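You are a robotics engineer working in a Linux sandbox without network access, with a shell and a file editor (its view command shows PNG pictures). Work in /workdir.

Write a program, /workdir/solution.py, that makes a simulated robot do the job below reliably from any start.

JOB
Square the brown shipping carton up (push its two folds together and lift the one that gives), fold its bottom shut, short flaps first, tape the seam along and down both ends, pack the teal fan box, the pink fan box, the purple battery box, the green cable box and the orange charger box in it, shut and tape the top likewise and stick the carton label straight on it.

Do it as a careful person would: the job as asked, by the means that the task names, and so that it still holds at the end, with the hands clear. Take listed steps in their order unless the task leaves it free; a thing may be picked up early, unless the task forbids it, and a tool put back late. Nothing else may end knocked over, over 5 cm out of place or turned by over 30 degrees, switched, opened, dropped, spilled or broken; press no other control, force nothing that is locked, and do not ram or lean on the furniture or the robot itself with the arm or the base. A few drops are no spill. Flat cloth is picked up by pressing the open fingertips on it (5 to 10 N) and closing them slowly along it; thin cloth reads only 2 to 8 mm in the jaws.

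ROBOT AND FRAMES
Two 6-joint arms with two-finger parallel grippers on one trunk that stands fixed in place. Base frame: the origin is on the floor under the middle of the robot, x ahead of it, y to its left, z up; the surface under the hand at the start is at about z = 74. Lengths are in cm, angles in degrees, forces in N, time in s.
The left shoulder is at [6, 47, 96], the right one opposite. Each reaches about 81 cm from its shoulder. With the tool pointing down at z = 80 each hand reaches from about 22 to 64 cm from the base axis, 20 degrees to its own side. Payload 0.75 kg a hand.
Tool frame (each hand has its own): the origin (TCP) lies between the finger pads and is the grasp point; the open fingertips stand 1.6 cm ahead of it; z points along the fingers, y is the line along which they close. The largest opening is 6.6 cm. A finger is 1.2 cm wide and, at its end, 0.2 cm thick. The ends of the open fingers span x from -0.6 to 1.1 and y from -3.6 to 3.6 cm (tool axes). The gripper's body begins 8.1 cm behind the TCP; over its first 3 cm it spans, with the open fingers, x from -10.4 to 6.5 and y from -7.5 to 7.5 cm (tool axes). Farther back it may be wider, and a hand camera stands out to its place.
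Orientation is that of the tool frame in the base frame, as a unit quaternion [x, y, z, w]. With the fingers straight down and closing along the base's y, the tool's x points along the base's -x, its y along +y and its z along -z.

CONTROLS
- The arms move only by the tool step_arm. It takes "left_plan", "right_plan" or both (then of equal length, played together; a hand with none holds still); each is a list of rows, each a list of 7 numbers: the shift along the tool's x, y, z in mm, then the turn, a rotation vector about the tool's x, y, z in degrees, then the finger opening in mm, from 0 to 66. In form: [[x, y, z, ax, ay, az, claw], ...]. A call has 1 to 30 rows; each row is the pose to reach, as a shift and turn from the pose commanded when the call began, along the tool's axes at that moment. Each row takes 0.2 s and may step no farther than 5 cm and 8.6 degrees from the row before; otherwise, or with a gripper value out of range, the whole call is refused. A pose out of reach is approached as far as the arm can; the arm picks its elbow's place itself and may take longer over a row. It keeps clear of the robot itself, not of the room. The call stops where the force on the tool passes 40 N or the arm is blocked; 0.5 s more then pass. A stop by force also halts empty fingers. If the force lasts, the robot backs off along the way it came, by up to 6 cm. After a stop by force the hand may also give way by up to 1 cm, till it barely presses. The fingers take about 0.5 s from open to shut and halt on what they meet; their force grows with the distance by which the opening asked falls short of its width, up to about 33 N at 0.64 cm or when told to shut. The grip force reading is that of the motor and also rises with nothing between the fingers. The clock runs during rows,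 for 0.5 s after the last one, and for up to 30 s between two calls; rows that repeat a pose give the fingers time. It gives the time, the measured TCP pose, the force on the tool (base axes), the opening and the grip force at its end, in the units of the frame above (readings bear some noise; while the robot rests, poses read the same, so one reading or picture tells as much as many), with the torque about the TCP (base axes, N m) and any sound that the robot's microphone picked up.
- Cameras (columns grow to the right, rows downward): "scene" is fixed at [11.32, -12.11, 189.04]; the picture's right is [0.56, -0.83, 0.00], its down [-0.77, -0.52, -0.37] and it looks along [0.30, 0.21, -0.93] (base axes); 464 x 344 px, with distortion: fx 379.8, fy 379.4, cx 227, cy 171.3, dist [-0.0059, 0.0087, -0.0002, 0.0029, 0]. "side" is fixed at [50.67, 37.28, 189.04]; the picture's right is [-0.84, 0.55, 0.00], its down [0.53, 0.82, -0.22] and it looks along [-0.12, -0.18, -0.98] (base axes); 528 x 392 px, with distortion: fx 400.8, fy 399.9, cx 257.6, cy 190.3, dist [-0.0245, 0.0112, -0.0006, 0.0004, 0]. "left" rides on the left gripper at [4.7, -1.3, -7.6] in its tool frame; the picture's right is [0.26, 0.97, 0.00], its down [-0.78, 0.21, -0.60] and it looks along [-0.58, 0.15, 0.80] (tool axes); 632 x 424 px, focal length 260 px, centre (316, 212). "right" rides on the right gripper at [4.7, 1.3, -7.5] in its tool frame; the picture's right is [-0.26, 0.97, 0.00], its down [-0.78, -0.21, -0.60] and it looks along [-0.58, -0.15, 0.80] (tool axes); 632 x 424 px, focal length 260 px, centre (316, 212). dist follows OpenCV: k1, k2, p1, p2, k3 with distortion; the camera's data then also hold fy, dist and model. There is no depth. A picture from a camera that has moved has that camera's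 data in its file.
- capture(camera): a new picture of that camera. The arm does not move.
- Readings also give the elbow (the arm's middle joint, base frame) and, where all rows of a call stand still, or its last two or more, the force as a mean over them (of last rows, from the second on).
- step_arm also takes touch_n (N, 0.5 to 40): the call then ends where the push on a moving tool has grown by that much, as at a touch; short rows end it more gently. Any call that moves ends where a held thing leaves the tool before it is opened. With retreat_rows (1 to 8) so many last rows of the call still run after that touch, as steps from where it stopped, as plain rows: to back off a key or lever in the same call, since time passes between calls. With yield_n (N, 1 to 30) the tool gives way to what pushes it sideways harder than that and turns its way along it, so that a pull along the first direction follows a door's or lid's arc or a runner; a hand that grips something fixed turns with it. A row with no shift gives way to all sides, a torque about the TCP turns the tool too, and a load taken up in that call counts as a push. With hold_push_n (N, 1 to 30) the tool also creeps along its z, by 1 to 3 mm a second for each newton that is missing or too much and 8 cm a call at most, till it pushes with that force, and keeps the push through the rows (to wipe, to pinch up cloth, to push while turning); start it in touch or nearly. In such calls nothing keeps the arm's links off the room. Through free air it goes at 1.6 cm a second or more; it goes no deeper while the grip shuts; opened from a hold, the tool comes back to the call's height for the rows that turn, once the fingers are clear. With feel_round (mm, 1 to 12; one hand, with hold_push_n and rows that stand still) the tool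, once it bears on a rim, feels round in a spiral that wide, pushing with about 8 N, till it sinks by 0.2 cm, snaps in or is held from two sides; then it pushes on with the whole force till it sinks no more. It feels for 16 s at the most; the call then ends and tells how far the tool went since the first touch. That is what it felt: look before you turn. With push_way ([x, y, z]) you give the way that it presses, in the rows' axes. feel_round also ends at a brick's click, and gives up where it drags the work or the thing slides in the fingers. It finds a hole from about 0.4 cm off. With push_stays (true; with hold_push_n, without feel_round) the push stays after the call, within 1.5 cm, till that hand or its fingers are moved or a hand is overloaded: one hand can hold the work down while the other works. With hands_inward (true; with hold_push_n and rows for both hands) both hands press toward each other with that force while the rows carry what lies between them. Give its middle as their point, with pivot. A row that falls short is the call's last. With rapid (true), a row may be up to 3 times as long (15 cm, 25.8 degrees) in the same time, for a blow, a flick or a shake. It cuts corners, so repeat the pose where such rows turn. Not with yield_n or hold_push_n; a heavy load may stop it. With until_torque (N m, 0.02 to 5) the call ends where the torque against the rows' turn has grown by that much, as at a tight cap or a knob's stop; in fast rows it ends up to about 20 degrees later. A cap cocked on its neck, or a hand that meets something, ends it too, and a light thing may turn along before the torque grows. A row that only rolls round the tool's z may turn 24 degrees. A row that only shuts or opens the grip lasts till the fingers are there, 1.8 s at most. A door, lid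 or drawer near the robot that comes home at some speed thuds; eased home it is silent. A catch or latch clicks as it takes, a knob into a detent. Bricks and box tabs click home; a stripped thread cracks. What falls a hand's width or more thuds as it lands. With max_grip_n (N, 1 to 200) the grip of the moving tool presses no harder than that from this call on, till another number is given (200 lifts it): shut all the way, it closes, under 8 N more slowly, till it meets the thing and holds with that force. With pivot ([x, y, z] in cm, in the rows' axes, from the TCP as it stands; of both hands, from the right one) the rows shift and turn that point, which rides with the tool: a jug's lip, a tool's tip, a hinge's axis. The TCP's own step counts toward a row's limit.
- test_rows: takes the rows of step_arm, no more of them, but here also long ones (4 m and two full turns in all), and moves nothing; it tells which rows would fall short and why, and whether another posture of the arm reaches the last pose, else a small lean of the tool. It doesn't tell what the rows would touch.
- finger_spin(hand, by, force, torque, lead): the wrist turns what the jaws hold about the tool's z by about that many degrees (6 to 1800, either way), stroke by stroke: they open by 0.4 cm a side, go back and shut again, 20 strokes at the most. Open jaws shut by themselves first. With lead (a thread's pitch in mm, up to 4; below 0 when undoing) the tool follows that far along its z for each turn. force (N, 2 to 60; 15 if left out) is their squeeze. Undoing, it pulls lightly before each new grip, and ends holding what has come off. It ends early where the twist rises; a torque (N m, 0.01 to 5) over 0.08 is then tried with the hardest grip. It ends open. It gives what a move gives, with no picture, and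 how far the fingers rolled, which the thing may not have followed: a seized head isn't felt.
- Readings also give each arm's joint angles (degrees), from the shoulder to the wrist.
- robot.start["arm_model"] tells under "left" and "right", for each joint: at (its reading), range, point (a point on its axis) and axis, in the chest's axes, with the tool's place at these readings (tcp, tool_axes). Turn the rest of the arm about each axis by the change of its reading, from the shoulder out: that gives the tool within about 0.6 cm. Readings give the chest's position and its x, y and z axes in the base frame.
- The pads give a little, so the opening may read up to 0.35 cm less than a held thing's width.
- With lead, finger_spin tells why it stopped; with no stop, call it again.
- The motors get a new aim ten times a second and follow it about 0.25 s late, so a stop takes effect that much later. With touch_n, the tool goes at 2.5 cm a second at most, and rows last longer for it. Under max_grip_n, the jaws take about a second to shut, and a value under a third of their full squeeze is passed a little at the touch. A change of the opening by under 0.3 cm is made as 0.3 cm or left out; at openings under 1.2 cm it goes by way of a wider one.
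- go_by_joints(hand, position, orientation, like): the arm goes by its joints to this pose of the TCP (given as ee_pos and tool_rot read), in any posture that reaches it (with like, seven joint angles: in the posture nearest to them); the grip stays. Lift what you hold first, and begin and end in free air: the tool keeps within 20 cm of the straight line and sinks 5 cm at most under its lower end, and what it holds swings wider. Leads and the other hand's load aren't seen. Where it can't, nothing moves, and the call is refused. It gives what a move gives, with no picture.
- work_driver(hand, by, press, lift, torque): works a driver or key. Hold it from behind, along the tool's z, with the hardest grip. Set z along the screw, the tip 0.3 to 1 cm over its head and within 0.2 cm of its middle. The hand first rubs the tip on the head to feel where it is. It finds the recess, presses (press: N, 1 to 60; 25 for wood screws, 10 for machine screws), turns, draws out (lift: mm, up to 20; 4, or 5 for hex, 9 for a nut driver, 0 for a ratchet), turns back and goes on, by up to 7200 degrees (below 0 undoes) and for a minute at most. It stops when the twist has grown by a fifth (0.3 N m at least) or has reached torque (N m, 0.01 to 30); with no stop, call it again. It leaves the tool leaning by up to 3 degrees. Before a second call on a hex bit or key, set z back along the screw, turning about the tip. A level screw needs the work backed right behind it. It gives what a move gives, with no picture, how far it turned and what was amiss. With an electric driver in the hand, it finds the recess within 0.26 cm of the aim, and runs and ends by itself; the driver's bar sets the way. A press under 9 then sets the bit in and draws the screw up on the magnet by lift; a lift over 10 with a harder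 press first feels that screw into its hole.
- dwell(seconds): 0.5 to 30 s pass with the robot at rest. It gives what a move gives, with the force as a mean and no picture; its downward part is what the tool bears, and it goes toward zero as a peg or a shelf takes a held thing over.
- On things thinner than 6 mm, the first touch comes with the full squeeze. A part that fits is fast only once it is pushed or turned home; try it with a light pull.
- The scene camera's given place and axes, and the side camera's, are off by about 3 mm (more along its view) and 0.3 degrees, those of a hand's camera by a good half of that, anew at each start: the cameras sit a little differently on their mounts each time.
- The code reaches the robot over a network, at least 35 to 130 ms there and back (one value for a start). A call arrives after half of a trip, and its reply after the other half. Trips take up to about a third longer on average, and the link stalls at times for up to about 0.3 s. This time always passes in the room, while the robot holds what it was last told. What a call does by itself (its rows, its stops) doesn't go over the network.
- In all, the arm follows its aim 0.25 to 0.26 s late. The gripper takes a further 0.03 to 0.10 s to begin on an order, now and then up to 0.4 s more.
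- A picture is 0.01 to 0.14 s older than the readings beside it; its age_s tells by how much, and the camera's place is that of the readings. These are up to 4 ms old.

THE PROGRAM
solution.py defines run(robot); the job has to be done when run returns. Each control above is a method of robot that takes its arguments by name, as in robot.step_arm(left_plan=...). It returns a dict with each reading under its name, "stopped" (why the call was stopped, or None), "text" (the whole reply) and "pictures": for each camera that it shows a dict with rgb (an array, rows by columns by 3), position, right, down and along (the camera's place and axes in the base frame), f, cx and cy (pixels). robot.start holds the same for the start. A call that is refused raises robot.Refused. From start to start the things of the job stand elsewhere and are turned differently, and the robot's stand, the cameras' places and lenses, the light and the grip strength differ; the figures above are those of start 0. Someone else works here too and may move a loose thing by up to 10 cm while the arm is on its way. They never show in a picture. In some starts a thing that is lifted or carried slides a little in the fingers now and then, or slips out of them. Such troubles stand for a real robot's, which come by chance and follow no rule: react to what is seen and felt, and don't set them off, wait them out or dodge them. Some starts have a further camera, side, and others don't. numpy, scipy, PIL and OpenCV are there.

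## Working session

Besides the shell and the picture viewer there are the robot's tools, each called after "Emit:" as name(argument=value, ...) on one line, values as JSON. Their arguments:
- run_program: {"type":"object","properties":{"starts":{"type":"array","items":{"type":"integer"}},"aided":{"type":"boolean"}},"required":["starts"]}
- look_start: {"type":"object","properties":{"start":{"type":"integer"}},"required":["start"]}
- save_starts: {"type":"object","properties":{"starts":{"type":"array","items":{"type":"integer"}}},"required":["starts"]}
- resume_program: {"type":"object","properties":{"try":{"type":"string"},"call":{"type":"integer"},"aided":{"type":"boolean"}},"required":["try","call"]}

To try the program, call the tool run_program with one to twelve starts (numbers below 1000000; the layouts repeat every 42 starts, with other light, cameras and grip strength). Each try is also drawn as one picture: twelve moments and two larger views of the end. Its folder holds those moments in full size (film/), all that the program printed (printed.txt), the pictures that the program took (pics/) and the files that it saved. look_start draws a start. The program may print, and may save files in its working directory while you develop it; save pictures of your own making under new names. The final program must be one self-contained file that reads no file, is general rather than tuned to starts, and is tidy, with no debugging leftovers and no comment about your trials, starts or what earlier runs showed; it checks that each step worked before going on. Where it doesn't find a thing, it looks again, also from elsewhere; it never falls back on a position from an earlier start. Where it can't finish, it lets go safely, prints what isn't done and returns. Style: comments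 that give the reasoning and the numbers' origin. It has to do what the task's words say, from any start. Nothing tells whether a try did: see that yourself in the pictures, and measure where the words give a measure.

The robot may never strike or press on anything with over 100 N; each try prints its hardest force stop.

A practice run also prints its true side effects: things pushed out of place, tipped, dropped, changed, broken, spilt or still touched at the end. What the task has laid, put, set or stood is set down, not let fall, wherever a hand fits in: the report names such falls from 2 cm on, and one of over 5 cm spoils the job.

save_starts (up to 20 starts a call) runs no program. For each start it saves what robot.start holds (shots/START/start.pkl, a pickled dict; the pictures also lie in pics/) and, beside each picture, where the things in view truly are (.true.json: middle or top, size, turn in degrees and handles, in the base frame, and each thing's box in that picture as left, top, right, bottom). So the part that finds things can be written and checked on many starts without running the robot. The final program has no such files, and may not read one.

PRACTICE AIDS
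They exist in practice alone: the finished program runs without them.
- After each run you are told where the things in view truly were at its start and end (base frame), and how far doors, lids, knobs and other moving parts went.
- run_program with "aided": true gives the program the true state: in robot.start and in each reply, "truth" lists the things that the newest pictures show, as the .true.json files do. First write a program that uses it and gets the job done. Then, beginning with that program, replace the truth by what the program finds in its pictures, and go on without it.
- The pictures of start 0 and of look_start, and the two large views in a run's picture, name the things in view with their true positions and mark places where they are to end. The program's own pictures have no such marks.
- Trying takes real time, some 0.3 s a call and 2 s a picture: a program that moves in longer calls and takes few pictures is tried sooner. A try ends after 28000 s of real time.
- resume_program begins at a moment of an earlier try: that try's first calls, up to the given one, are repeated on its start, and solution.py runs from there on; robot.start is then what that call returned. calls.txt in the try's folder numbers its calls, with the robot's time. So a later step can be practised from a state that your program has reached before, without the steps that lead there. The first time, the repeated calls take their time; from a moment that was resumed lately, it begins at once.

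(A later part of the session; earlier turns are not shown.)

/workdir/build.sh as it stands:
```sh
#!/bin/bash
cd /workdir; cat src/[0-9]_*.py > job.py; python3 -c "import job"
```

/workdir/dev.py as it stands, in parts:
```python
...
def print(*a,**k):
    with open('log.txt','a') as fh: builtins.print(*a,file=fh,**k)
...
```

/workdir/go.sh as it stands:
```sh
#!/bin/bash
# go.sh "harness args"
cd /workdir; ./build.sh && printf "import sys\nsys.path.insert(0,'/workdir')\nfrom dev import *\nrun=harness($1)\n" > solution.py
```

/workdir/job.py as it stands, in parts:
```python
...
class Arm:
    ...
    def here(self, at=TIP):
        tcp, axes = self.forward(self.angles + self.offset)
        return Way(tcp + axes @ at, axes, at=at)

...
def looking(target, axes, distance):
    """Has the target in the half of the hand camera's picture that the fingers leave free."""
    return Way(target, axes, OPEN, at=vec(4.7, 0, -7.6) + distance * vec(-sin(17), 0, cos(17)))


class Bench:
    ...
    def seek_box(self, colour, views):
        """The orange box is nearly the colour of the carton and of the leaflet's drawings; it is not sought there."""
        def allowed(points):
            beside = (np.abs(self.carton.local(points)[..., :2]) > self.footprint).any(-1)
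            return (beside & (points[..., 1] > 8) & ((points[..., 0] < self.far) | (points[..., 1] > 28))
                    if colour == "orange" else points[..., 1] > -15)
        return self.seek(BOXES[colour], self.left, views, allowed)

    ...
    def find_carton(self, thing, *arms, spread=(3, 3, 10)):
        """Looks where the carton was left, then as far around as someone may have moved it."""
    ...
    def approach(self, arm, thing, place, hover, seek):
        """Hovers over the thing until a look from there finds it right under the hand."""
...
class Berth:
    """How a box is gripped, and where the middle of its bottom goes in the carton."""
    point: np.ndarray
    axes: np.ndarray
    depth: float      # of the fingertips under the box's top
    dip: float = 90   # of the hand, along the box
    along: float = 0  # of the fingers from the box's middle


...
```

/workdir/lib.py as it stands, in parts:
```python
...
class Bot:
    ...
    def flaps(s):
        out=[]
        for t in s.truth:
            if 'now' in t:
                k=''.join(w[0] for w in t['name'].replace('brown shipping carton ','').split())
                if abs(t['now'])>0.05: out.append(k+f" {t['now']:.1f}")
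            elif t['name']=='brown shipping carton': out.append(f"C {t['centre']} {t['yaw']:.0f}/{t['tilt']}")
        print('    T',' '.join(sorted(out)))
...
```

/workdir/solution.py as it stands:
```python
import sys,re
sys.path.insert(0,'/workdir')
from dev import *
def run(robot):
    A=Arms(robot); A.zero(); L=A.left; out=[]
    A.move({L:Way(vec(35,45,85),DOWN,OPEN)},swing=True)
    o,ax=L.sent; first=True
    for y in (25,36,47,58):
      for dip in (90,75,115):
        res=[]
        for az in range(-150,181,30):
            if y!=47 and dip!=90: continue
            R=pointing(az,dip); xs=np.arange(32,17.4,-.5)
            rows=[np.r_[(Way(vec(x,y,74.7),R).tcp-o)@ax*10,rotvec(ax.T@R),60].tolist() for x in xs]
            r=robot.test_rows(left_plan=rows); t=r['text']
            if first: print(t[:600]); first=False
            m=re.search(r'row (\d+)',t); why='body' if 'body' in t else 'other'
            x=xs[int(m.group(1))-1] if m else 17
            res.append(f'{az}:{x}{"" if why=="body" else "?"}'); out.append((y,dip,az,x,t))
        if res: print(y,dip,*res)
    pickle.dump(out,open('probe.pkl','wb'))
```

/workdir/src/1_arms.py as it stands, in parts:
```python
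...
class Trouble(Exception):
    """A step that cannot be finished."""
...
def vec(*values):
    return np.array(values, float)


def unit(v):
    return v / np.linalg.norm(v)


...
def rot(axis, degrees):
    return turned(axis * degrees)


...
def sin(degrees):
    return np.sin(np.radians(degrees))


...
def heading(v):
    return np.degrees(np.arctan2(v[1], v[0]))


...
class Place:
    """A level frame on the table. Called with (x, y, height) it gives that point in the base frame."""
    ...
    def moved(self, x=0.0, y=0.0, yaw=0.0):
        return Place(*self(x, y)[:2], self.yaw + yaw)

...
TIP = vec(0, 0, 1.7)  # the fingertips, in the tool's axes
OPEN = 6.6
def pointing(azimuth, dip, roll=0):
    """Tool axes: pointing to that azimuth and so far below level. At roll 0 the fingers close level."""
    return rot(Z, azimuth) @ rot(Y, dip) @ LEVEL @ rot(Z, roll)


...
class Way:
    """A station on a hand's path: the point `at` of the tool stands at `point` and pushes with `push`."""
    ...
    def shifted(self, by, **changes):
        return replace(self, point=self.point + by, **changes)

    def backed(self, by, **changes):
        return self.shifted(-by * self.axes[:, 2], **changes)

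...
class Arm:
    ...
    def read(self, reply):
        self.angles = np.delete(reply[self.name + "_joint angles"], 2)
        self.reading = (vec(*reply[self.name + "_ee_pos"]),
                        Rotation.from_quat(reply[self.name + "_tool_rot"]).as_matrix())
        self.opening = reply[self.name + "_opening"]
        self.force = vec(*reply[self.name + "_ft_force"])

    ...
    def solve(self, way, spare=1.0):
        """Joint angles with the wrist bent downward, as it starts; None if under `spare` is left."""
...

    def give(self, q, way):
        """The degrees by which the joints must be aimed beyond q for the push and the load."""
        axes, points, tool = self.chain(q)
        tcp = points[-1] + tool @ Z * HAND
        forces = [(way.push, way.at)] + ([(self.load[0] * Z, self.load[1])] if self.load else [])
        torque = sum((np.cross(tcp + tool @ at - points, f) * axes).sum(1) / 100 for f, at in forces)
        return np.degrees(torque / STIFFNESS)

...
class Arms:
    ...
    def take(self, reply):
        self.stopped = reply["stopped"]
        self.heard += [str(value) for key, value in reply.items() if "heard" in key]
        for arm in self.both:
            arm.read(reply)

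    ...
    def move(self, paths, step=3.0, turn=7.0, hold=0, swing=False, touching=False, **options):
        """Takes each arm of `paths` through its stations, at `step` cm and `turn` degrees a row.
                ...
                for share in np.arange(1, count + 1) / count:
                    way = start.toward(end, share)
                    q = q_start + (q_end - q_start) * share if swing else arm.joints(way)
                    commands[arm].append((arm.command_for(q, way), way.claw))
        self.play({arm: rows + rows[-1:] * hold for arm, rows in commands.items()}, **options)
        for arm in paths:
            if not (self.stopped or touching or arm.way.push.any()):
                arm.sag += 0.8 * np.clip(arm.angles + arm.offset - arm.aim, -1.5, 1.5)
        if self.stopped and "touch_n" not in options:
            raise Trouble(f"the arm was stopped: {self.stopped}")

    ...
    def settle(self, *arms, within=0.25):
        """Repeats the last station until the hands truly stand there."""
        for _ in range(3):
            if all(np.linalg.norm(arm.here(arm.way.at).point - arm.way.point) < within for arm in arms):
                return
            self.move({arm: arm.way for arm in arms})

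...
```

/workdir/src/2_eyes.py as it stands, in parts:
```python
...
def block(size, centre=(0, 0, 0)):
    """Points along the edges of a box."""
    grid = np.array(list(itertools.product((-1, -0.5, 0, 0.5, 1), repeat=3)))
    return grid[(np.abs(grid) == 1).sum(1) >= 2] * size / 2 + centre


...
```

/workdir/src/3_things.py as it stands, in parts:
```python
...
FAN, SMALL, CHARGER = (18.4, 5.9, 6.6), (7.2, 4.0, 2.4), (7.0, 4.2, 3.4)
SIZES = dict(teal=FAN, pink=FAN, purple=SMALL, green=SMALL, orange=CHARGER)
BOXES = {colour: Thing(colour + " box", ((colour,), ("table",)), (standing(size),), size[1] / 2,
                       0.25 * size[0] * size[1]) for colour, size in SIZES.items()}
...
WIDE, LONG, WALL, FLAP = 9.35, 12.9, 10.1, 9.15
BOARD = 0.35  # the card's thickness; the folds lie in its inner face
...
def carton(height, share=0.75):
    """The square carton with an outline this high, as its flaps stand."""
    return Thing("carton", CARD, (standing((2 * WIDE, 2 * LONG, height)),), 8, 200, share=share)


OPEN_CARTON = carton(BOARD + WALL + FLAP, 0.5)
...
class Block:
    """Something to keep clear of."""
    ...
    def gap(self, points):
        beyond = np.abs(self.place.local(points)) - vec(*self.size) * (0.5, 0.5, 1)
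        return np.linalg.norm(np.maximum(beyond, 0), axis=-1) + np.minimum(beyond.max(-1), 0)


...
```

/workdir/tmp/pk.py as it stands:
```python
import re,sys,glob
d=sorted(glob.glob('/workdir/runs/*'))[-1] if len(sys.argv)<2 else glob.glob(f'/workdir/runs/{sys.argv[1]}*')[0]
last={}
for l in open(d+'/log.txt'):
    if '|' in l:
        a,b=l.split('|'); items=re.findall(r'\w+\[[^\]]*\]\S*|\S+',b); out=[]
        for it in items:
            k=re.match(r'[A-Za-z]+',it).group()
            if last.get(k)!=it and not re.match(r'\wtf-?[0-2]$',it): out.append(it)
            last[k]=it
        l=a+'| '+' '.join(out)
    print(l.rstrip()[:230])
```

```bash
cd /workdir; python3 - <<'E'
import re
s=open('src/1_arms.py').read()
s=s.replace('''        self.stopped = reply["stopped"]
''','''        # A row that falls short shifts all later ones, so it counts as a stop.
        self.stopped = reply["stopped"] or next((key for key in reply if "out of reach" in key), None)
''')
s=s.replace('''    def give(self, q, way):''','''    def reaching(self, way):
        """The station with the tool leaned away from the shoulder as far as the arm's length asks."""
        axis = unit(np.cross(way.point - self.shoulder, Z))
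        leaned = (replace(way, axes=rot(axis, lean) @ way.axes) for lean in range(0, 45, 4))
        return next((station for station in leaned if self.solve(station, spare=4) is not None), way)

    def give(self, q, way):''')
s=s.replace('''        if self.stopped and "touch_n" not in options:
''','''        if self.stopped and not ("touch_n" in options and "touch" in self.stopped):
''')
open('src/1_arms.py','w').write(s)
E
grep -rh "stopped" runs/*/log.txt | sed 's/[0-9.]\+/N/g' | cut -c1-200 | sort | uniq -c | sort -rn | head; grep -rhi "touch" runs/*/printed.txt runs/*/calls.txt | sed 's/[0-9.]\+/N/g' | cut -c1-220 | sort | uniq -c | sort -rn | head
```

```text
      7 FAILED in N call N Trouble('the arm was stopped: stopped in row N (left hand): the force on the tool passed its limit at N N (the readings are from after the stop); the commanded pose is now the measu
      7    ! N {'stopped in row N (left hand)': 'the force on the tool passed its limit at N N (the readings are from '}
      2 FAILED in N call N Trouble('the arm was stopped: stopped in row N (right hand): the force on the tool passed its limit at N N (the readings are from after the stop); the commanded pose is now the meas
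      2    ! N {'stopped in row N (right hand)': 'the force on the tool passed its limit at N N (the readings are from '}
      1 {'stopped': None, 'clock': N, 'right_ee_pos': [N, -N, N], 'right_tool_rot': [-N, N, N, N], 'right_ft_force': [N, N, N], 'right_moment': [N, N, -N], 'right_opening': N, 'right_grasp_force': N, 'right_j
      1    ! N {'stopped in row N (left hand)': 'the force on the tool changed by as much as was asked; the commanded p'}
```

```bash
cd /workdir; python3 - <<'E'
s=open('src/1_arms.py').read()
s=s.replace('''        if self.stopped and not ("touch_n" in options and "touch" in self.stopped):
''','''        if self.stopped and "as much as was asked" not in self.stopped:
''')
open('src/1_arms.py','w').write(s)
s=open('src/3_things.py').read()
s+='''

# The robot's own base plate, with the margin that the robot keeps from it.
PLATE = Block(Place(0, 0), (35, 160, 14))
# The hand behind its fingers, in the tool's axes: their rail, the camera and the bracket opposite it.
HAND_BODY = np.r_[block(vec(3.6, 15, 2.5), (0, 0, -9.35)), block(vec(2.3, 5, 2.2), (5.35, 0, -8.5)),
                  block(vec(4.9, 5.2, 4), (-7.95, 0, -11.5))]
'''
open('src/3_things.py','w').write(s)
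E
cat > src/8_pack.py <<'E'


# ---------------------------------------------------------------------------------------------
# Packing
# ---------------------------------------------------------------------------------------------

FLOOR = 0.75  # the folded bottom flaps
SHELF = FLOOR + FAN[2]


@dataclass(frozen=True)
class Berth:
    """How a box is gripped, and where the middle of its bottom goes in the carton."""
    size: tuple
    point: np.ndarray
    axes: np.ndarray
    depth: float      # of the fingertips under the box's top
    dip: float = 90   # of the hand, along the box
    along: float = 0  # of the fingers from the box's middle

    @property
    def tips(self):
        return vec(self.along, 0, self.size[2] - self.depth)

    def holding(self, point, axes, claw=0.0):
        """The hand with the box's bottom at this point."""
        grip = pointing(0, self.dip)
        return Way(point, axes @ grip, claw, at=TIP - self.tips @ grip)

    def taking(self, box, lean, claw):
        """The hand at the standing box. If it leans sideways, the box tips square to the jaws as they shut."""
        return Way(box(*self.tips + Z * claw / 4 * abs(sin(lean))), box.axes @ rot(X, lean) @ pointing(0, self.dip), claw)

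    def tilted(self, by):
        """Gripped at another dip. In the carton the hand stands as before, so the box lands on one end."""
        axes = self.axes @ rot(Y, -by)
        rise = self.size[0] / 2 * (abs(axes[2, 0]) - abs(self.axes[2, 0]))
        return replace(self, dip=self.dip + by, axes=axes, point=self.point + rise * Z)


# The hand is nearly as wide as the carton, so the fans go in leaning and rock back against the long
# walls. The flat boxes lie on them, between the short flaps' ends. The charger box is too high for
# that; the fingers only just enter the gap between the fans, so it hangs from one end to reach down.
BERTHS = dict(teal=Berth(FAN, vec(5.7, 0, FLOOR + 1.0), rot(Y, -20) @ rot(Z, -90), 3.3),
              pink=Berth(FAN, vec(-5.7, 0, FLOOR + 1.0), rot(Y, 20) @ rot(Z, -90), 3.3),
              purple=Berth(SMALL, vec(4.6, 0, SHELF), rot(Z, 0), 1.7, 75),
              green=Berth(SMALL, vec(-4.6, 0, SHELF), rot(Z, 180), 1.7, 75),
              orange=Berth(CHARGER, vec(0, 5.4, 2.3), rot(X, -25) @ rot(Z, -90), 1.2, 115, 2.3))
OVER_FLAPS = BOARD + WALL + FLAP + 2.5


class Packer(Taper):

    def choose_grip(self, colour, box):
        """Either end ahead, and leaning no more than keeps the hand off the robot and the carton."""
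        blocks = PLATE, Block(self.carton, (2 * WIDE + 1, 2 * LONG + 1, OVER_FLAPS))
        leans = (0,) if SIZES[colour] == FAN else (0, -7, 7, -14, 14)

        def cost(grip):
            place, berth, lean = grip
            way = berth.taking(place, lean, OPEN)
            angles = self.left.solve(way.shifted(2 * Z), spare=2)
            if angles is None:
                return np.inf
            lack = max(1 - min(b.gap(way.tcp + HAND_BODY @ way.axes.T).min() for b in blocks), 0)
            return 30 * lack + abs(berth.dip - BERTHS[colour].dip) + 1.5 * abs(lean) + abs(angles[5]) / 30

        return min(itertools.product((box, box.moved(yaw=180)), (BERTHS[colour].tilted(by) for by in (0, -7, 7, -14, 14)),
                                     leans), key=cost)

    def pick(self, colour):
        """Lifts the box over the carton's flaps and tells its berth, or None if the fingers missed it."""
        left, size = self.left, SIZES[colour]

        def hover(box):
            self.boxes[colour] = box
            place, berth, _ = self.choose_grip(colour, box)
            return left.reaching(looking(box(0, 0, size[2]), place.axes @ pointing(0, berth.dip), 31 - size[2]))

        self.approach(left, BOXES[colour], self.boxes[colour], hover, lambda views: self.seek_box(colour, views))
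        place, berth, lean = self.choose_grip(colour, self.boxes[colour])
        grip = berth.taking(place, lean, min(size[1] + 1.5 + abs(lean) / 20, OPEN))
        print('grip', colour, place, berth.dip, lean)
        self.move({left: left.reaching(grip.backed(berth.depth + 1.5))})
        self.arms.settle(left, within=0.12)
        self.move({left: grip}, step=1, touch_n=8)
        self.arms.grip(0, left)
        held = abs(left.opening - size[1] + 0.15) < 0.4
        if not held:
            self.arms.grip(grip.claw, left)
        self.move({left: [left.reaching(grip.shifted(height * Z, claw=None)) for height in (3, 10, OVER_FLAPS)]}, step=2.5)
        return berth if held else None

    def stow(self, berth):
        left = self.left

        def station(height, inward=0.0):
            point = berth.point + vec(-inward * np.sign(berth.point[0]), 0, height)
            return berth.holding(self.carton(*point), self.carton.axes @ berth.axes)

        self.find_carton(OPEN_CARTON, self.right)
        upright = pointing(self.carton.yaw + heading(berth.axes @ X), 90) @ pointing(0, berth.dip).T
        above = left.reaching(berth.holding(self.carton(0, berth.point[1] / 2 + 1, OVER_FLAPS), upright))
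        self.move({left: above}, swing=True)
        self.move({left: [station(6, 0.8), station(1.5)]}, step=2)
        self.move({left: station(-0.3)}, step=0.6, touching=True)
        self.arms.grip(min(berth.size[1] + 0.7, OPEN), left)
        self.move({left: left.way.backed(berth.depth + 1)}, step=1, touching=True)
        self.move({left: left.reaching(replace(above, claw=None, at=TIP))})

    def pack(self, colour):
        for _ in range(4):
            berth = self.pick(colour)
            if berth:
                return self.stow(berth)
        raise Trouble(f"the {colour} box cannot be gripped")
E
./go.sh "9,13,ckpt='086',peek=(11,12,13),log=(9,10,11,12,13),cams=('scene',),names=('teal','pink','purple','green','orange'),size=22,every=lambda w:not w.startswith('approach')"
```

```text
(no output)
```

Emit:
resume_program(try="086_start13", call=247, aided=true)

```text
start 13: the program ran to its end; ended at 530 s after 113 calls; force stops 1, the hardest at 41 N; side effects: set charger is still touched; set pack does not stay where it was left; picture: runs/098_start13/film.png
truly, at the start (base frame, cm): brown shipping carton middle [31.7, 21.4, 74.2], turned -85.0 degrees; teal fan box middle [54.3, 35.9, 77.3], turned 176.0 degrees; brown shipping carton inside top [27.3, 21.0, 83.3], turned -85.0 degrees; pink fan box middle [52.5, 50.7, 77.3], turned -108.0 degrees; purple battery box middle [24.6, 47.3, 75.2], turned 79.0 degrees; green cable box middle [35.6, 38.8, 75.2], turned -166.0 degrees; orange charger box middle [32.9, 48.0, 75.7], turned -128.0 degrees; carton label middle [59.6, -34.6, 81.5], turned -96.0 degrees; brown shipping carton back wall middle [33.1, 3.4, 75.2], turned to 178.0 degrees (shut 90.0, open 0.0);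 brown shipping carton back bottom flap middle [23.5, 2.7, 75.2], turned to 0.0 degrees (shut 90.0, open 0.0); brown shipping carton right wall middle [33.4, -0.1, 74.5], turned to 2.0 degrees (shut 90.0, open 0.0); brown shipping carton right bottom flap middle [24.2, -0.8, 74.5], turned to -0.0 degrees (shut 90.0, open 0.0); brown shipping carton back top flap middle [42.7, 4.2, 75.2], turned to 0.0 degrees (shut 90.0, open 0.0); brown shipping carton right top flap middle [42.6, 0.7, 74.5], turned to -0.0 degrees (shut 90.0, open 0.0); brown shipping carton front bottom flap middle [22.1, 20.6, 74.2], turned to 0.0 degrees (shut 90.0, open 0.0); brown shipping carton left wall middle [31.4, 24.9, 74.9], turned to 2.0 degrees (shut 90.0, open 0.0)
truly, at the end (base frame, cm): brown shipping carton middle [23.6, 1.6, 79.2], turned 86.0 degrees; teal fan box middle [38.1, 1.8, 78.0], turned 90.0 degrees; brown shipping carton inside top [32.7, 1.0, 74.8], turned 86.0 degrees; pink fan box middle [26.7, 1.9, 78.0], turned 87.0 degrees; purple battery box middle [37.2, 1.3, 82.7], turned 178.0 degrees; green cable box middle [27.8, 1.8, 82.5], turned -6.0 degrees; orange charger box middle [33.0, 7.3, 83.9], turned 85.0 degrees; carton label middle [59.6, -34.6, 81.5], turned -96.0 degrees; brown shipping carton right top flap middle [33.5, 13.8, 88.5], turned to 1.4 degrees (shut 90.0, open 0.0); brown shipping carton front top flap middle [23.6, 1.5, 88.9], turned to 1.0 degrees (shut 90.0, open 0.0); brown shipping carton back top flap middle [42.0, 0.9, 88.9], turned to -1.3 degrees (shut 90.0, open 0.0); brown shipping carton right wall middle [33.5, 13.9, 79.2], turned to 88.1 degrees (shut 90.0, open 0.0); brown shipping carton back wall middle [41.9, 0.9, 79.2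], turned to 91.9 degrees (shut 90.0, open 0.0); brown shipping carton right bottom flap middle [33.4, 9.3, 74.5], turned to 89.8 degrees (shut 90.0, open 0.0); brown shipping carton front bottom flap middle [28.1, 1.3, 74.2], turned to 90.1 degrees (shut 90.0, open 0.0); brown shipping carton back bottom flap middle [37.4, 1.2, 74.2], turned to 90.1 degrees (shut 90.0, open 0.0)
truly, parts that move: brown shipping carton back wall turns from 90 (shut) to 0 (open) degrees: 178 at the start, 91.9 to 178 on the way, 91.9 at the end; brown shipping carton back bottom flap turns from 90 (shut) to 0 (open) degrees: 0 at the start, 0 to 90.1 on the way, 90.1 at the end; brown shipping carton right wall turns from 90 (shut) to 0 (open) degrees: 2 at the start, 2 to 88.1 on the way, 88.1 at the end; brown shipping carton right bottom flap turns from 90 (shut) to 0 (open) degrees: -0 at the start, -0 to 89.9 on the way, 89.8 at the end; brown shipping carton back top flap turns from 90 (shut) to 0 (open) degrees: 0 at the start, -1.3 to 0 on the way, -1.3 at the end; brown shipping carton right top flap turns from 90 (shut) to 0 (open) degrees: -0 at the start, -0 to 1.4 on the way, 1.4 at the end; brown shipping carton front bottom flap turns from 90 (shut) to 0 (open) degrees: 0 at the start, 0 to 90.1 on the way, 90.1 at the end; brown shipping carton left wall turns from 90 (shut) to 0 (open) degrees: 2 at the start, 2 to 88.1 on the way, 88.1 at the end
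```

```bash
cd /workdir; python3 tmp/pk.py | sed -n '/== 10/,$p' | cut -c1-200
```

```text
== 10 packing the pink box: call 286 t=451 cpu=0 carton 32.4 1.9 -4 |
approach purple box [25.  47.1 78. ] [25.1 46.9 79.2]
grip purple Place(x=np.float64(25.146176599809692), y=np.float64(46.89172889033935), yaw=np.float64(259.2292863330896)) 75 -7
#291 pick:1445 L e[0.2 0.1 -0.0] F[1 1 2] o5.8 |
#294 pick:1447 L e[-0.2 0.1 0.1] F[1 0 2] o5.8 |
#296 pick:1448 L e[-0.2 0.0 0.0] F[2 -0 5] o4.0 | purple[24.4 47.3 75.2]80/0
#298 pick:1452 L e[-0.3 -0.2 -0.3] F[1 0 -3] o4.0 | purple[24.3 47.2 97.0]80/1
#303 stow:1465 L e[-0.4 0.3 -0.7] F[-4 6 -3] o4.0 | purple[31.8 3.5 96.5]177/17
#305 stow:1466 L e[0.5 -0.3 0.0] F[-0 -0 1] o4.0 | purple[37.0 1.7 84.0]178/7
#307 stow:1467 L e[0.3 -0.1 0.6] F[-2 2 7] o4.0 | purple[36.7 1.9 82.7]177/6
#309 stow:1468 L e[0.1 -0.0 -0.1] F[1 -1 1] o4.8 | purple[36.7 2.0 82.5]177/0
#311 stow:1469 L e[-0.1 0.0 -0.4] F[1 -2 -3] o4.8 |
#313 stow:1470 L e[0.3 -0.0 -0.6] F[-0 0 -3] o4.8 |
== 11 packing the purple box: call 313 t=477 cpu=0 carton 32.4 1.9 -4 |
approach green box [36.1 38.3 12.3] [36.1 38.4 13.1]
grip green Place(x=np.float64(36.066252893479025), y=np.float64(38.36235662930537), yaw=np.float64(13.087168696229568)) 75 0
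#320 pick:1445 L e[-0.0 -0.2 0.3] F[-2 2 3] o5.5 |
#323 pick:1447 L e[0.0 -0.2 -0.2] F[-2 2 2] o5.5 |
#325 pick:1448 L e[0.1 -0.1 -0.2] F[-2 -0 2] o3.8 | green[35.6 38.6 75.2]-167/0
#327 pick:1452 L e[-0.2 0.1 -0.1] F[0 0 -3] o3.8 | green[35.4 38.9 97.5]-167/0
#332 stow:1465 L e[0.0 0.1 -0.5] F[-4 7 -2] o3.8 | green[31.7 3.4 97.1]-3/15
#334 stow:1466 L e[0.3 -0.1 0.0] F[1 -1 1] o3.8 | green[27.7 2.4 84.3]-3/1
#336 stow:1467 L e[0.0 0.0 -0.0] F[0 -1 3] o3.8 | green[27.4 2.5 82.6]-3/1
#338 stow:1468 L e[-0.1 0.0 -0.2] F[1 -2 1] o4.7 | green[27.4 2.5 82.5]-3/0
#340 stow:1469 L e[-0.2 0.3 -0.7] F[1 -0 -3] o4.7 |
#342 stow:1470 L e[-0.0 -0.0 -0.4] F[1 -0 -3] o4.7 |
== 12 packing the green box: call 342 t=504 cpu=0 carton 32.4 1.9 -4 |
approach orange box [33.5 47.6 51.7] [33.7 47.6 52. ]
grip orange Place(x=np.float64(33.660955214203625), y=np.float64(47.578755319806184), yaw=np.float64(51.96239324385536)) 115 0
#348 pick:1445 L e[0.0 -0.1 0.1] F[2 0 2] o5.7 |
#350 pick:1447 L e[0.1 0.0 -0.0] F[1 0 2] o5.7 |
#352 pick:1448 L e[0.1 0.0 -0.1] F[1 0 4] o4.0 | orange[33.0 47.9 75.7]-128/0
#354 pick:1452 L e[-0.1 0.0 -0.2] F[1 0 -3] o4.0 | orange[32.8 48.0 97.8]-128/0
#359 stow:1465 L e[-0.3 0.0 -0.4] F[-2 5 -2] o4.0 | orange[32.0 6.8 97.4]86/25
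   ! 360 {'stopped in row 10 (left hand)': 'the force on the tool passed its limit at 41 N (the readings are from '}
#361 stow:1466 L e[0.0 0.0 0.0] F[-3 3 4] o4.1 | C[23.6 1.6 79.2]86/90 green[27.8 1.8 82.5]-6/0 orange[33.0 7.3 83.9]85/20 pink[26.7 1.9 78.0]87/0 purple[37.2 1.3 82.7]178/7 teal[38.1 1.8 78.0]90/0
FAILED in 13 call 361 Trouble('the arm was stopped: stopped in row 10 (left hand): the force on the tool passed its limit at 41 N (the readings are from after the stop); the commanded pose is now the 
```

View /workdir/runs/098_start13/peek0.png

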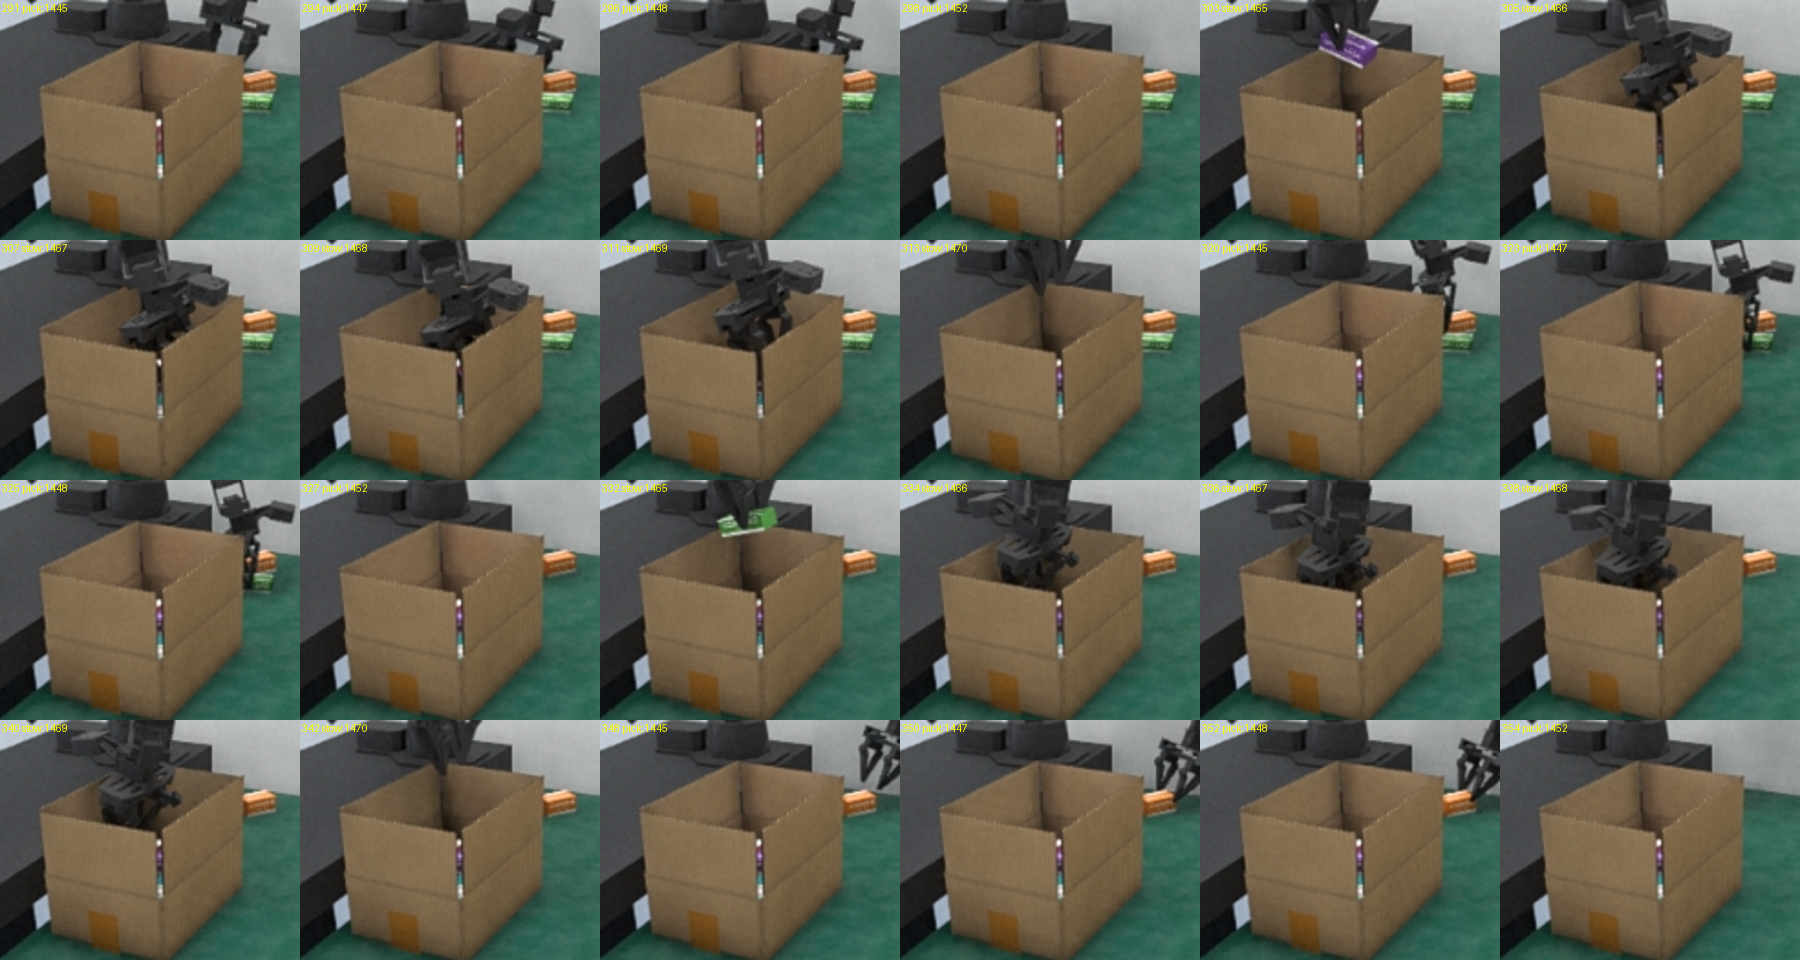

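```bash
cd /workdir; sed -i 's/vec(4.6, 0, SHELF)/vec(4.6, -0.7, SHELF)/; s/vec(-4.6, 0, SHELF)/vec(-4.6, -0.7, SHELF)/; s/vec(0, 5.4, 2.3)/vec(0, 6.0, 2.3)/' src/8_pack.py
python3 - <<'E'
s=open('/workdir/src/8_pack.py').read()
s=s.replace('''        self.move({left: [station(6, 0.8), station(1.5)]}, step=2)
''','''        self.move({left: station(8, 0.8)}, step=2)
        self.move({left: station(1.5)}, step=1)
''')
open('/workdir/src/8_pack.py','w').write(s)
E
./go.sh "9,13,ckpt='086',peek=(13,),log=(11,12,13),cams=('scene','right'),names=('teal','pink','purple','green','orange'),size=22,every=lambda w:w.startswith('stow')"
```

```text
(no output)
```

Emit:
resume_program(try="086_start13", call=247, aided=true)

```text
start 13: the program ran to its end; ended at 409 s after 12 calls; force stops 0; side effects: teal fan box was let fall 4 cm into its place; picture: runs/099_start13/film.png
truly, at the start (base frame, cm): brown shipping carton middle [31.7, 21.4, 74.2], turned -85.0 degrees; teal fan box middle [54.3, 35.9, 77.3], turned 176.0 degrees; brown shipping carton inside top [27.3, 21.0, 83.3], turned -85.0 degrees; pink fan box middle [52.5, 50.7, 77.3], turned -108.0 degrees; purple battery box middle [24.6, 47.3, 75.2], turned 79.0 degrees; green cable box middle [35.6, 38.8, 75.2], turned -166.0 degrees; orange charger box middle [32.9, 48.0, 75.7], turned -128.0 degrees; carton label middle [59.6, -34.6, 81.5], turned -96.0 degrees; brown shipping carton back wall middle [33.1, 3.4, 75.2], turned to 178.0 degrees (shut 90.0, open 0.0); brown shipping carton back bottom flap middle [23.5, 2.7, 75.2], turned to 0.0 degrees (shut 90.0, open 0.0); brown shipping carton right wall middle [33.4, -0.1, 74.5], turned to 2.0 degrees (shut 90.0, open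 0.0); brown shipping carton right bottom flap middle [24.2, -0.8, 74.5], turned to -0.0 degrees (shut 90.0, open 0.0); brown shipping carton back top flap middle [42.7, 4.2, 75.2], turned to 0.0 degrees (shut 90.0, open 0.0); brown shipping carton right top flap middle [42.6, 0.7, 74.5], turned to -0.0 degrees (shut 90.0, open 0.0); brown shipping carton front bottom flap middle [22.1, 20.6, 74.2], turned to 0.0 degrees (shut 90.0, open 0.0); brown shipping carton left wall middle [31.4, 24.9, 74.9], turned to 2.0 degrees (shut 90.0, open 0.0)
truly, at the end (base frame, cm): brown shipping carton middle [22.9, 2.2, 79.2], turned 86.0 degrees; teal fan box middle [53.7, 36.1, 77.3], turned 176.0 degrees; brown shipping carton inside top [32.1, 1.6, 74.8], turned 86.0 degrees; pink fan box middle [52.5, 50.7, 77.3], turned -108.0 degrees; purple battery box middle [24.6, 47.3, 75.2], turned 79.0 degrees; green cable box middle [35.6, 38.8, 75.2], turned -166.0 degrees; orange charger box middle [32.9, 48.0, 75.7], turned -128.0 degrees; carton label middle [59.6, -34.6, 81.5], turned -96.0 degrees; brown shipping carton left top flap middle [31.3, -10.6, 88.5], turned to 1.4 degrees (shut 90.0, open 0.0); brown shipping carton right top flap middle [32.9, 14.4, 88.5], turned to 1.4 degrees (shut 90.0, open 0.0); brown shipping carton front top flap middle [23.0, 2.2, 88.9], turned to 1.0 degrees (shut 90.0, open 0.0); brown shipping carton left wall middle [31.3, -10.8, 79.2], turned to 88.1 degrees (shut 90.0, open 0.0); brown shipping carton right wall middle [32.9, 14.6, 79.2], turned to 88.1 degrees (shut 90.0, open 0.0); brown shipping carton back top flap middle [41.4, 1.6, 88.9], turned to -1.3 degrees (shut 90.0, open 0.0); carton leaflet middle [69.8, 4.7, 87.3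], turned -91.0 degrees; red tape gun middle [39.4, -28.6, 76.9], turned 10.0 degrees
truly, parts that move: brown shipping carton back wall turns from 90 (shut) to 0 (open) degrees: 178 at the start, 178 to 178 on the way, 178 at the end; brown shipping carton back bottom flap turns from 90 (shut) to 0 (open) degrees: 0 at the start, 0 to 0 on the way, 0 at the end; brown shipping carton right wall turns from 90 (shut) to 0 (open) degrees: 2 at the start, 2 to 88.1 on the way, 88.1 at the end; brown shipping carton right bottom flap turns from 90 (shut) to 0 (open) degrees: -0 at the start, -0 to 89.9 on the way, 89.9 at the end; brown shipping carton back top flap turns from 90 (shut) to 0 (open) degrees: 0 at the start, -1.3 to 0 on the way, -1.3 at the end; brown shipping carton right top flap turns from 90 (shut) to 0 (open) degrees: -0 at the start, -0 to 1.4 on the way, 1.4 at the end; brown shipping carton front bottom flap turns from 90 (shut) to 0 (open) degrees: 0 at the start, 0 to 0 on the way, 0 at the end; brown shipping carton left wall turns from 90 (shut) to 0 (open) degrees: 2 at the start, 2 to 88.1 on the way, 88.1 at the end
```

```bash
cd /workdir; python3 tmp/pk.py | sed -n '/== 10/,$p' | cut -c1-200
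```

```text
(no output)
```

```bash
cd /workdir; cat runs/099*/log.txt | cut -c1-400; tail -15 runs/099*/calls.txt | cut -c1-330
```

```text
resumed, hands off by 1.57 C[22.9 2.2 79.2]86/90 btf-1 ftf1 ltf1 rtf1
approach teal box [54.7 35.3 -4.2] [55.  35.2 -3.5]
grip teal Place(x=np.float64(55.02144920607392), y=np.float64(35.20570244917377), yaw=np.float64(-3.485134532310937)) 90 0
   ! 260 {'stopped in row 7 (left hand)': 'the held thing left the tool; the commanded pose is now the measured o'}
FAILED in 9 call 260 Trouble('the arm was stopped: stopped in row 7 (left hand): the held thing left the tool; the commanded pose is now the measured one') ['<lambda>:1503', 'pack:1475', 'pick:1452', 'move:298']
245 393.3 s capture
246 393.3 s capture
247 393.9 s capture
248 394.7 s go_by_joints
249 395.5 s go_by_joints
250 398.2 s step_arm
251 399.0 s step_arm
252 399.8 s step_arm
253 400.5 s step_arm
254 400.6 s capture
255 402.2 s step_arm
256 402.9 s step_arm
257 405.5 s step_arm
258 407.0 s step_arm
259 408.9 s step_arm
```

View /workdir/runs/099_start13/film.png

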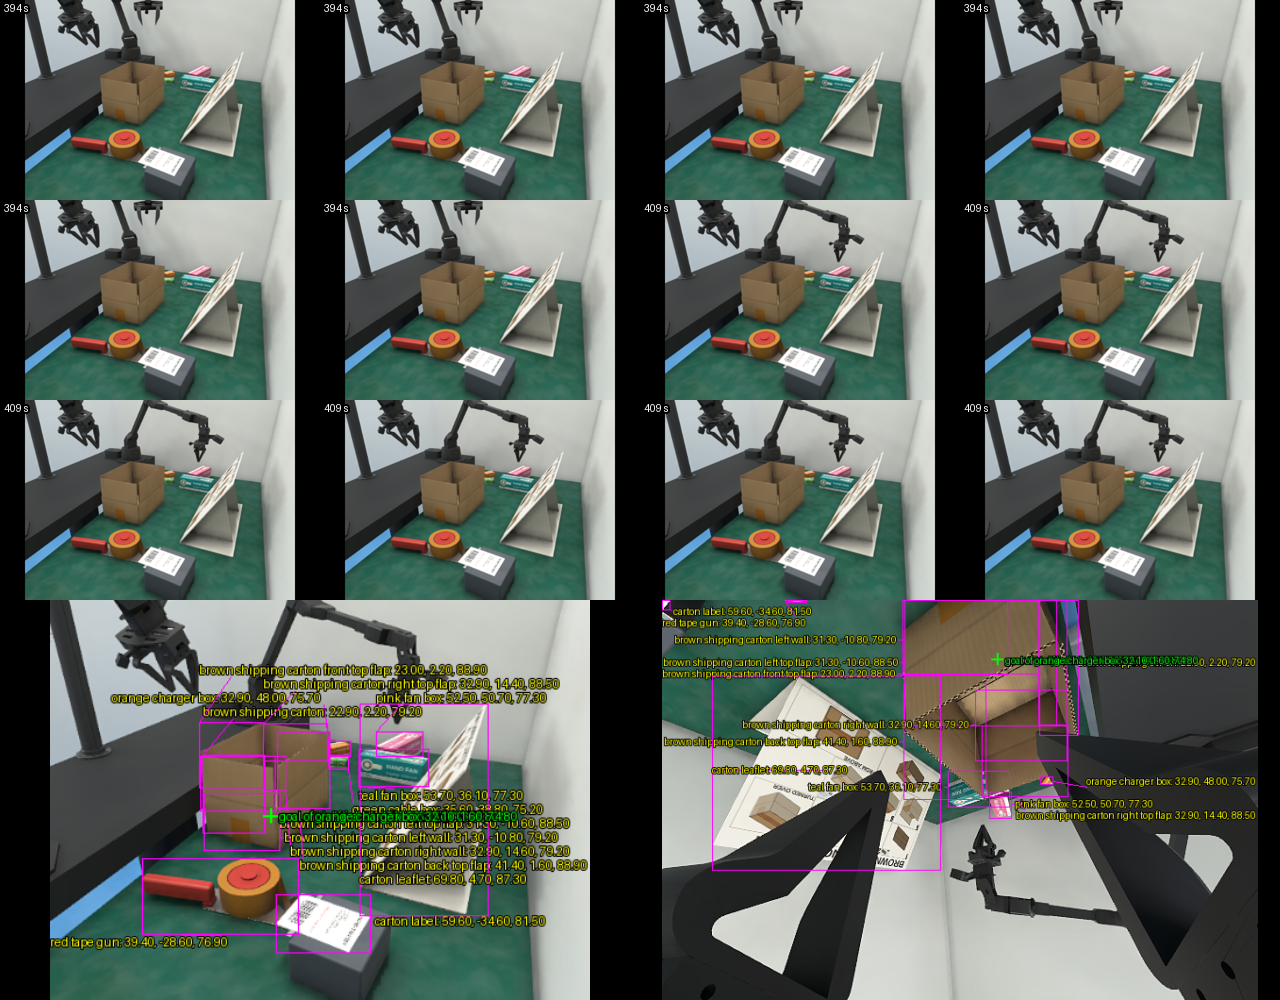

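```bash
cd /workdir; python3 - <<'E'
s=open('/workdir/src/8_pack.py').read()
a=s.index("    def pick(self, colour):"); b=s.index("    def stow(self, berth):")
s=s[:a]+'''    def holds(self, colour):
        """The pads give by up to 0.35 cm."""
        return self.left.way.claw == 0 and -0.55 < self.left.opening - SIZES[colour][1] < 0.25

    def lift(self):
        """Takes the left hand straight up, until what it holds is over the carton's flaps."""
        way = replace(self.left.way, push=0 * Z)
        heights = np.linspace(0, max(TABLE + OVER_FLAPS + 3 - (way.tcp + way.axes @ TIP)[2], 0), 5)
        self.move({self.left: [self.left.reaching(way.shifted(height * Z)) for height in heights[1:]]}, step=2.5)

    def pick(self, colour):
        """Grips the box and tells its berth."""
        left, size = self.left, SIZES[colour]

        def hover(box):
            self.boxes[colour] = box
            place, berth, _ = self.choose_grip(colour, box)
            return left.reaching(looking(box(0, 0, size[2]), place.axes @ pointing(0, berth.dip), 31 - size[2]))

        self.approach(left, BOXES[colour], self.boxes[colour], hover, lambda views: self.seek_box(colour, views))
        place, berth, lean = self.choose_grip(colour, self.boxes[colour])
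        grip = berth.taking(place, lean, min(size[1] + 1.5 + abs(lean) / 20, OPEN))
        print('grip', colour, place, berth.dip, lean)
        self.move({left: left.reaching(grip.backed(berth.depth + 1.5))})
        self.arms.settle(left, within=0.12)
        self.move({left: grip}, step=1, touch_n=8)
        if (left.here().point - grip.point)[2] < 0.6:
            self.arms.grip(0, left)
        if not self.holds(colour):
            self.arms.grip(grip.claw, left)
            raise Trouble(f"the fingers missed the {colour} box")
        return berth

'''+s[b:]
a=s.index("    def pack(self, colour):")
s=s[:a]+'''    def pack(self, colour):
        for attempt in range(6):
            try:
                if not self.holds(colour):
                    berth = self.pick(colour)
                self.lift()
                return self.stow(berth)
            except Trouble as trouble:
                print('retry', trouble)
                if attempt == 5:
                    raise
                self.lift()
'''
open('/workdir/src/8_pack.py','w').write(s)
E
./go.sh "9,13,ckpt='086',peek=(13,),log=(11,12,13),cams=('scene','right'),names=('teal','pink','purple','green','orange'),size=22,every=lambda w:w.startswith('stow')"
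```

```text
(no output)
```

Emit:
resume_program(try="086_start13", call=247, aided=true)

```text
start 13: the program ran to its end; ended at 541 s after 110 calls; force stops 0; side effects: orange charger box was let fall 2 cm into its place; picture: runs/100_start13/film.png
truly, at the start (base frame, cm): brown shipping carton middle [31.7, 21.4, 74.2], turned -85.0 degrees; teal fan box middle [54.3, 35.9, 77.3], turned 176.0 degrees; brown shipping carton inside top [27.3, 21.0, 83.3], turned -85.0 degrees; pink fan box middle [52.5, 50.7, 77.3], turned -108.0 degrees; purple battery box middle [24.6, 47.3, 75.2], turned 79.0 degrees; green cable box middle [35.6, 38.8, 75.2], turned -166.0 degrees; orange charger box middle [32.9, 48.0, 75.7], turned -128.0 degrees; carton label middle [59.6, -34.6, 81.5], turned -96.0 degrees; brown shipping carton back wall middle [33.1, 3.4, 75.2], turned to 178.0 degrees (shut 90.0, open 0.0); brown shipping carton back bottom flap middle [23.5, 2.7, 75.2], turned to 0.0 degrees (shut 90.0, open 0.0); brown shipping carton right wall middle [33.4, -0.1, 74.5], turned to 2.0 degrees (shut 90.0, open 0.0); brown shipping carton right bottom flap middle [24.2, -0.8, 74.5], turned to -0.0 degrees (shut 90.0, open 0.0); brown shipping carton back top flap middle [42.7, 4.2, 75.2], turned to 0.0 degrees (shut 90.0, open 0.0); brown shipping carton right top flap middle [42.6, 0.7, 74.5], turned to -0.0 degrees (shut 90.0, open 0.0); brown shipping carton front bottom flap middle [22.1, 20.6, 74.2], turned to 0.0 degrees (shut 90.0, open 0.0); brown shipping carton left wall middle [31.4, 24.9, 74.9], turned to 2.0 degrees (shut 90.0, open 0.0)
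truly, at the end (base frame, cm): brown shipping carton middle [22.8, 2.3, 79.2], turned 87.0 degrees; teal fan box middle [38.0, 1.9, 78.0], turned 87.0 degrees; brown shipping carton inside top [31.9, 1.8, 74.8], turned 87.0 degrees; pink fan box middle [25.9, 2.8, 78.0], turned 87.0 degrees; purple battery box middle [36.9, 1.4, 82.5], turned 174.0 degrees; green cable box middle [27.1, 1.9, 82.5], turned -3.0 degrees; orange charger box middle [31.9, 8.0, 76.4], turned 89.0 degrees; carton label middle [59.6, -34.6, 81.5], turned -96.0 degrees; brown shipping carton right top flap middle [32.7, 14.6, 88.5], turned to 1.4 degrees (shut 90.0, open 0.0); brown shipping carton back top flap middle [41.3, 1.8, 88.9], turned to -1.3 degrees (shut 90.0, open 0.0); brown shipping carton front top flap middle [22.8, 2.3, 88.9], turned to 0.7 degrees (shut 90.0, open 0.0); brown shipping carton left top flap middle [31.2, -10.5, 88.5], turned to 1.4 degrees (shut 90.0, open 0.0); brown shipping carton right wall middle [32.7, 14.7, 79.2], turned to 88.1 degrees (shut 90.0, open 0.0); brown shipping carton back wall middle [41.1, 1.8, 79.2], turned to 91.9 degrees (shut 90.0, open 0.0); brown shipping carton right bottom flap middle [32.6, 10.1, 74.5], turned to 89.8 degrees (shut 90.0, open 0.0); brown shipping carton back bottom flap middle [36.6, 2.0, 74.2], turned to 90.0 degrees (shut 90.0, open 0.0)
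truly, parts that move: brown shipping carton back wall turns from 90 (shut) to 0 (open) degrees: 178 at the start, 91.9 to 178 on the way, 91.9 at the end; brown shipping carton back bottom flap turns from 90 (shut) to 0 (open) degrees: 0 at the start, 0 to 90.1 on the way, 90 at the end; brown shipping carton right wall turns from 90 (shut) to 0 (open) degrees: 2 at the start, 2 to 88.1 on the way, 88.1 at the end; brown shipping carton right bottom flap turns from 90 (shut) to 0 (open) degrees: -0 at the start, -0 to 89.9 on the way, 89.8 at the end; brown shipping carton back top flap turns from 90 (shut) to 0 (open) degrees: 0 at the start, -1.3 to 0 on the way, -1.3 at the end; brown shipping carton right top flap turns from 90 (shut) to 0 (open) degrees: -0 at the start, -0 to 1.4 on the way, 1.4 at the end; brown shipping carton front bottom flap turns from 90 (shut) to 0 (open) degrees: 0 at the start, 0 to 90.1 on the way, 90.1 at the end; brown shipping carton left wall turns from 90 (shut) to 0 (open) degrees: 2 at the start, 2 to 88.1 on the way, 88.1 at the end
```

```bash
cd /workdir; python3 tmp/pk.py | cut -c1-200
```

```text
resumed, hands off by 1.57 C[22.9 2.2 79.2]86/90 btf-1 ftf1 ltf1 rtf1
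approach teal box [54.7 35.3 -4.2] [55.  35.2 -3.5]
grip teal Place(x=np.float64(55.053203283089886), y=np.float64(35.20416973218918), yaw=np.float64(-3.506995884518332)) 90 0
== 9 packing the teal box: call 269 t=422 cpu=0 carton 32.3 2.0 -4 | C[23.0 2.2 79.2]86/90 green[35.6 38.8 75.2]-166/0 orange[32.9 48.0 75.7]-128/0 pink[52.5 50.7 77.3]-108/0 purple[24.6 47.3 75.2]79/
approach pink box [53.3 50.2 71.8] [53.3 50.2 72. ]
grip pink Place(x=np.float64(53.308920284249105), y=np.float64(50.21027611626545), yaw=np.float64(72.02953948737138)) 90 0
== 10 packing the pink box: call 288 t=454 cpu=0 carton 32.3 1.9 -4 | C[22.9 2.2 79.2]86/90 pink[26.1 2.7 78.0]86/0
approach purple box [25.  47.1 78. ] [25.1 47.  78.7]
grip purple Place(x=np.float64(25.12656806586271), y=np.float64(47.00402707200943), yaw=np.float64(258.7139545104121)) 75 -7
#301 stow:1475 L e[-0.8 0.1 -0.6] F[-5 6 -4] o4.0 | purple[31.4 3.0 96.6]177/17
#302 stow:1476 L e[0.2 -0.1 0.1] F[2 -1 1] o4.0 | purple[35.9 1.3 90.7]177/7
#303 stow:1477 L e[0.3 -0.2 -0.0] F[0 -0 1] o4.0 | purple[36.7 1.2 84.0]177/6
#304 stow:1478 L e[0.2 -0.1 0.5] F[-0 0 6] o4.0 | C[23.0 2.2 79.2]86/90 purple[36.6 1.3 82.7]177/6
#305 stow:1479 L e[0.2 -0.1 0.1] F[2 -1 2] o4.8 | C[22.9 2.2 79.2]86/90 purple[36.6 1.4 82.5]177/0
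#306 stow:1480 L e[0.1 0.2 -0.5] F[1 -1 -3] o4.8 |
#307 stow:1481 L e[-0.0 0.2 -0.5] F[1 -1 -2] o4.8 |
== 11 packing the purple box: call 307 t=481 cpu=0 carton 32.3 1.9 -4 |
approach green box [36.1 38.3 12.3] [36.  38.4 12.6]
grip green Place(x=np.float64(36.04991933537825), y=np.float64(38.38249943858165), yaw=np.float64(12.615045599074975)) 75 0
#319 stow:1475 L e[0.1 0.2 -0.6] F[-3 7 -2] o3.8 | green[31.8 3.2 96.9]-2/15
#320 stow:1476 L e[0.2 -0.1 0.1] F[1 -2 1] o3.8 | green[28.3 1.8 90.8]-3/1
#321 stow:1477 L e[0.1 -0.0 -0.0] F[0 -1 1] o3.8 | green[27.4 1.8 84.2]-3/1
#322 stow:1478 L e[0.0 -0.1 0.1] F[1 1 5] o3.8 | green[27.3 1.8 82.5]-3/0
#323 stow:1479 L e[-0.0 -0.1 -0.1] F[0 -2 1] o4.7 |
#324 stow:1480 L e[-0.1 0.1 -0.7] F[-1 -0 -2] o4.7 |
#325 stow:1481 L e[-0.0 -0.0 -0.7] F[0 -0 -2] o4.7 |
== 12 packing the green box: call 325 t=508 cpu=0 carton 32.3 1.9 -4 |
approach orange box [33.5 47.6 51.7] [33.6 47.6 51.7]
grip orange Place(x=np.float64(33.60344249385419), y=np.float64(47.64454133550163), yaw=np.float64(51.71889399844659)) 115 0
#340 stow:1475 L e[-0.4 -0.3 -0.2] F[-4 5 -2] o4.0 | orange[31.7 6.6 97.6]87/25
#343 stow:1476 L e[0.3 0.2 0.2] F[0 -1 2] o4.0 | orange[32.5 9.0 86.1]88/25
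#346 stow:1477 L e[-0.0 -0.1 -0.0] F[1 -2 2] o4.0 | orange[32.3 8.7 79.5]87/25
#349 stow:1478 L e[-0.1 -0.2 0.8] F[-5 6 15] o4.0 | C[23.0 2.2 79.2]86/90 orange[32.2 8.6 78.5]88/25
#352 stow:1479 L e[0.3 -0.3 0.8] F[-1 2 14] o4.8 | C[22.9 2.2 79.2]86/90 green[27.2 1.8 82.5]-3/0 orange[32.1 7.8 76.4]89/0 purple[37.0 1.2 82.5]174/0 teal[38.1 1.7 78.0]86/0
#355 stow:1480 L e[-0.0 0.1 -0.5] F[-0 -0 -3] o4.9 | C[22.8 2.3 79.2]87/90 green[27.1 1.9 82.5]-3/0 orange[31.9 8.0 76.4]89/0 pink[25.9 2.8 78.0]87/0 purple[36.9 1.4 82.5]174/0 teal[38.0 1.9 78.0]87/0
#358 stow:1481 L e[0.1 0.1 -0.3] F[0 0 -2] o4.9 |
== 13 packing the orange box: call 358 t=541 cpu=0 carton 32.2 1.9 -3 |
```

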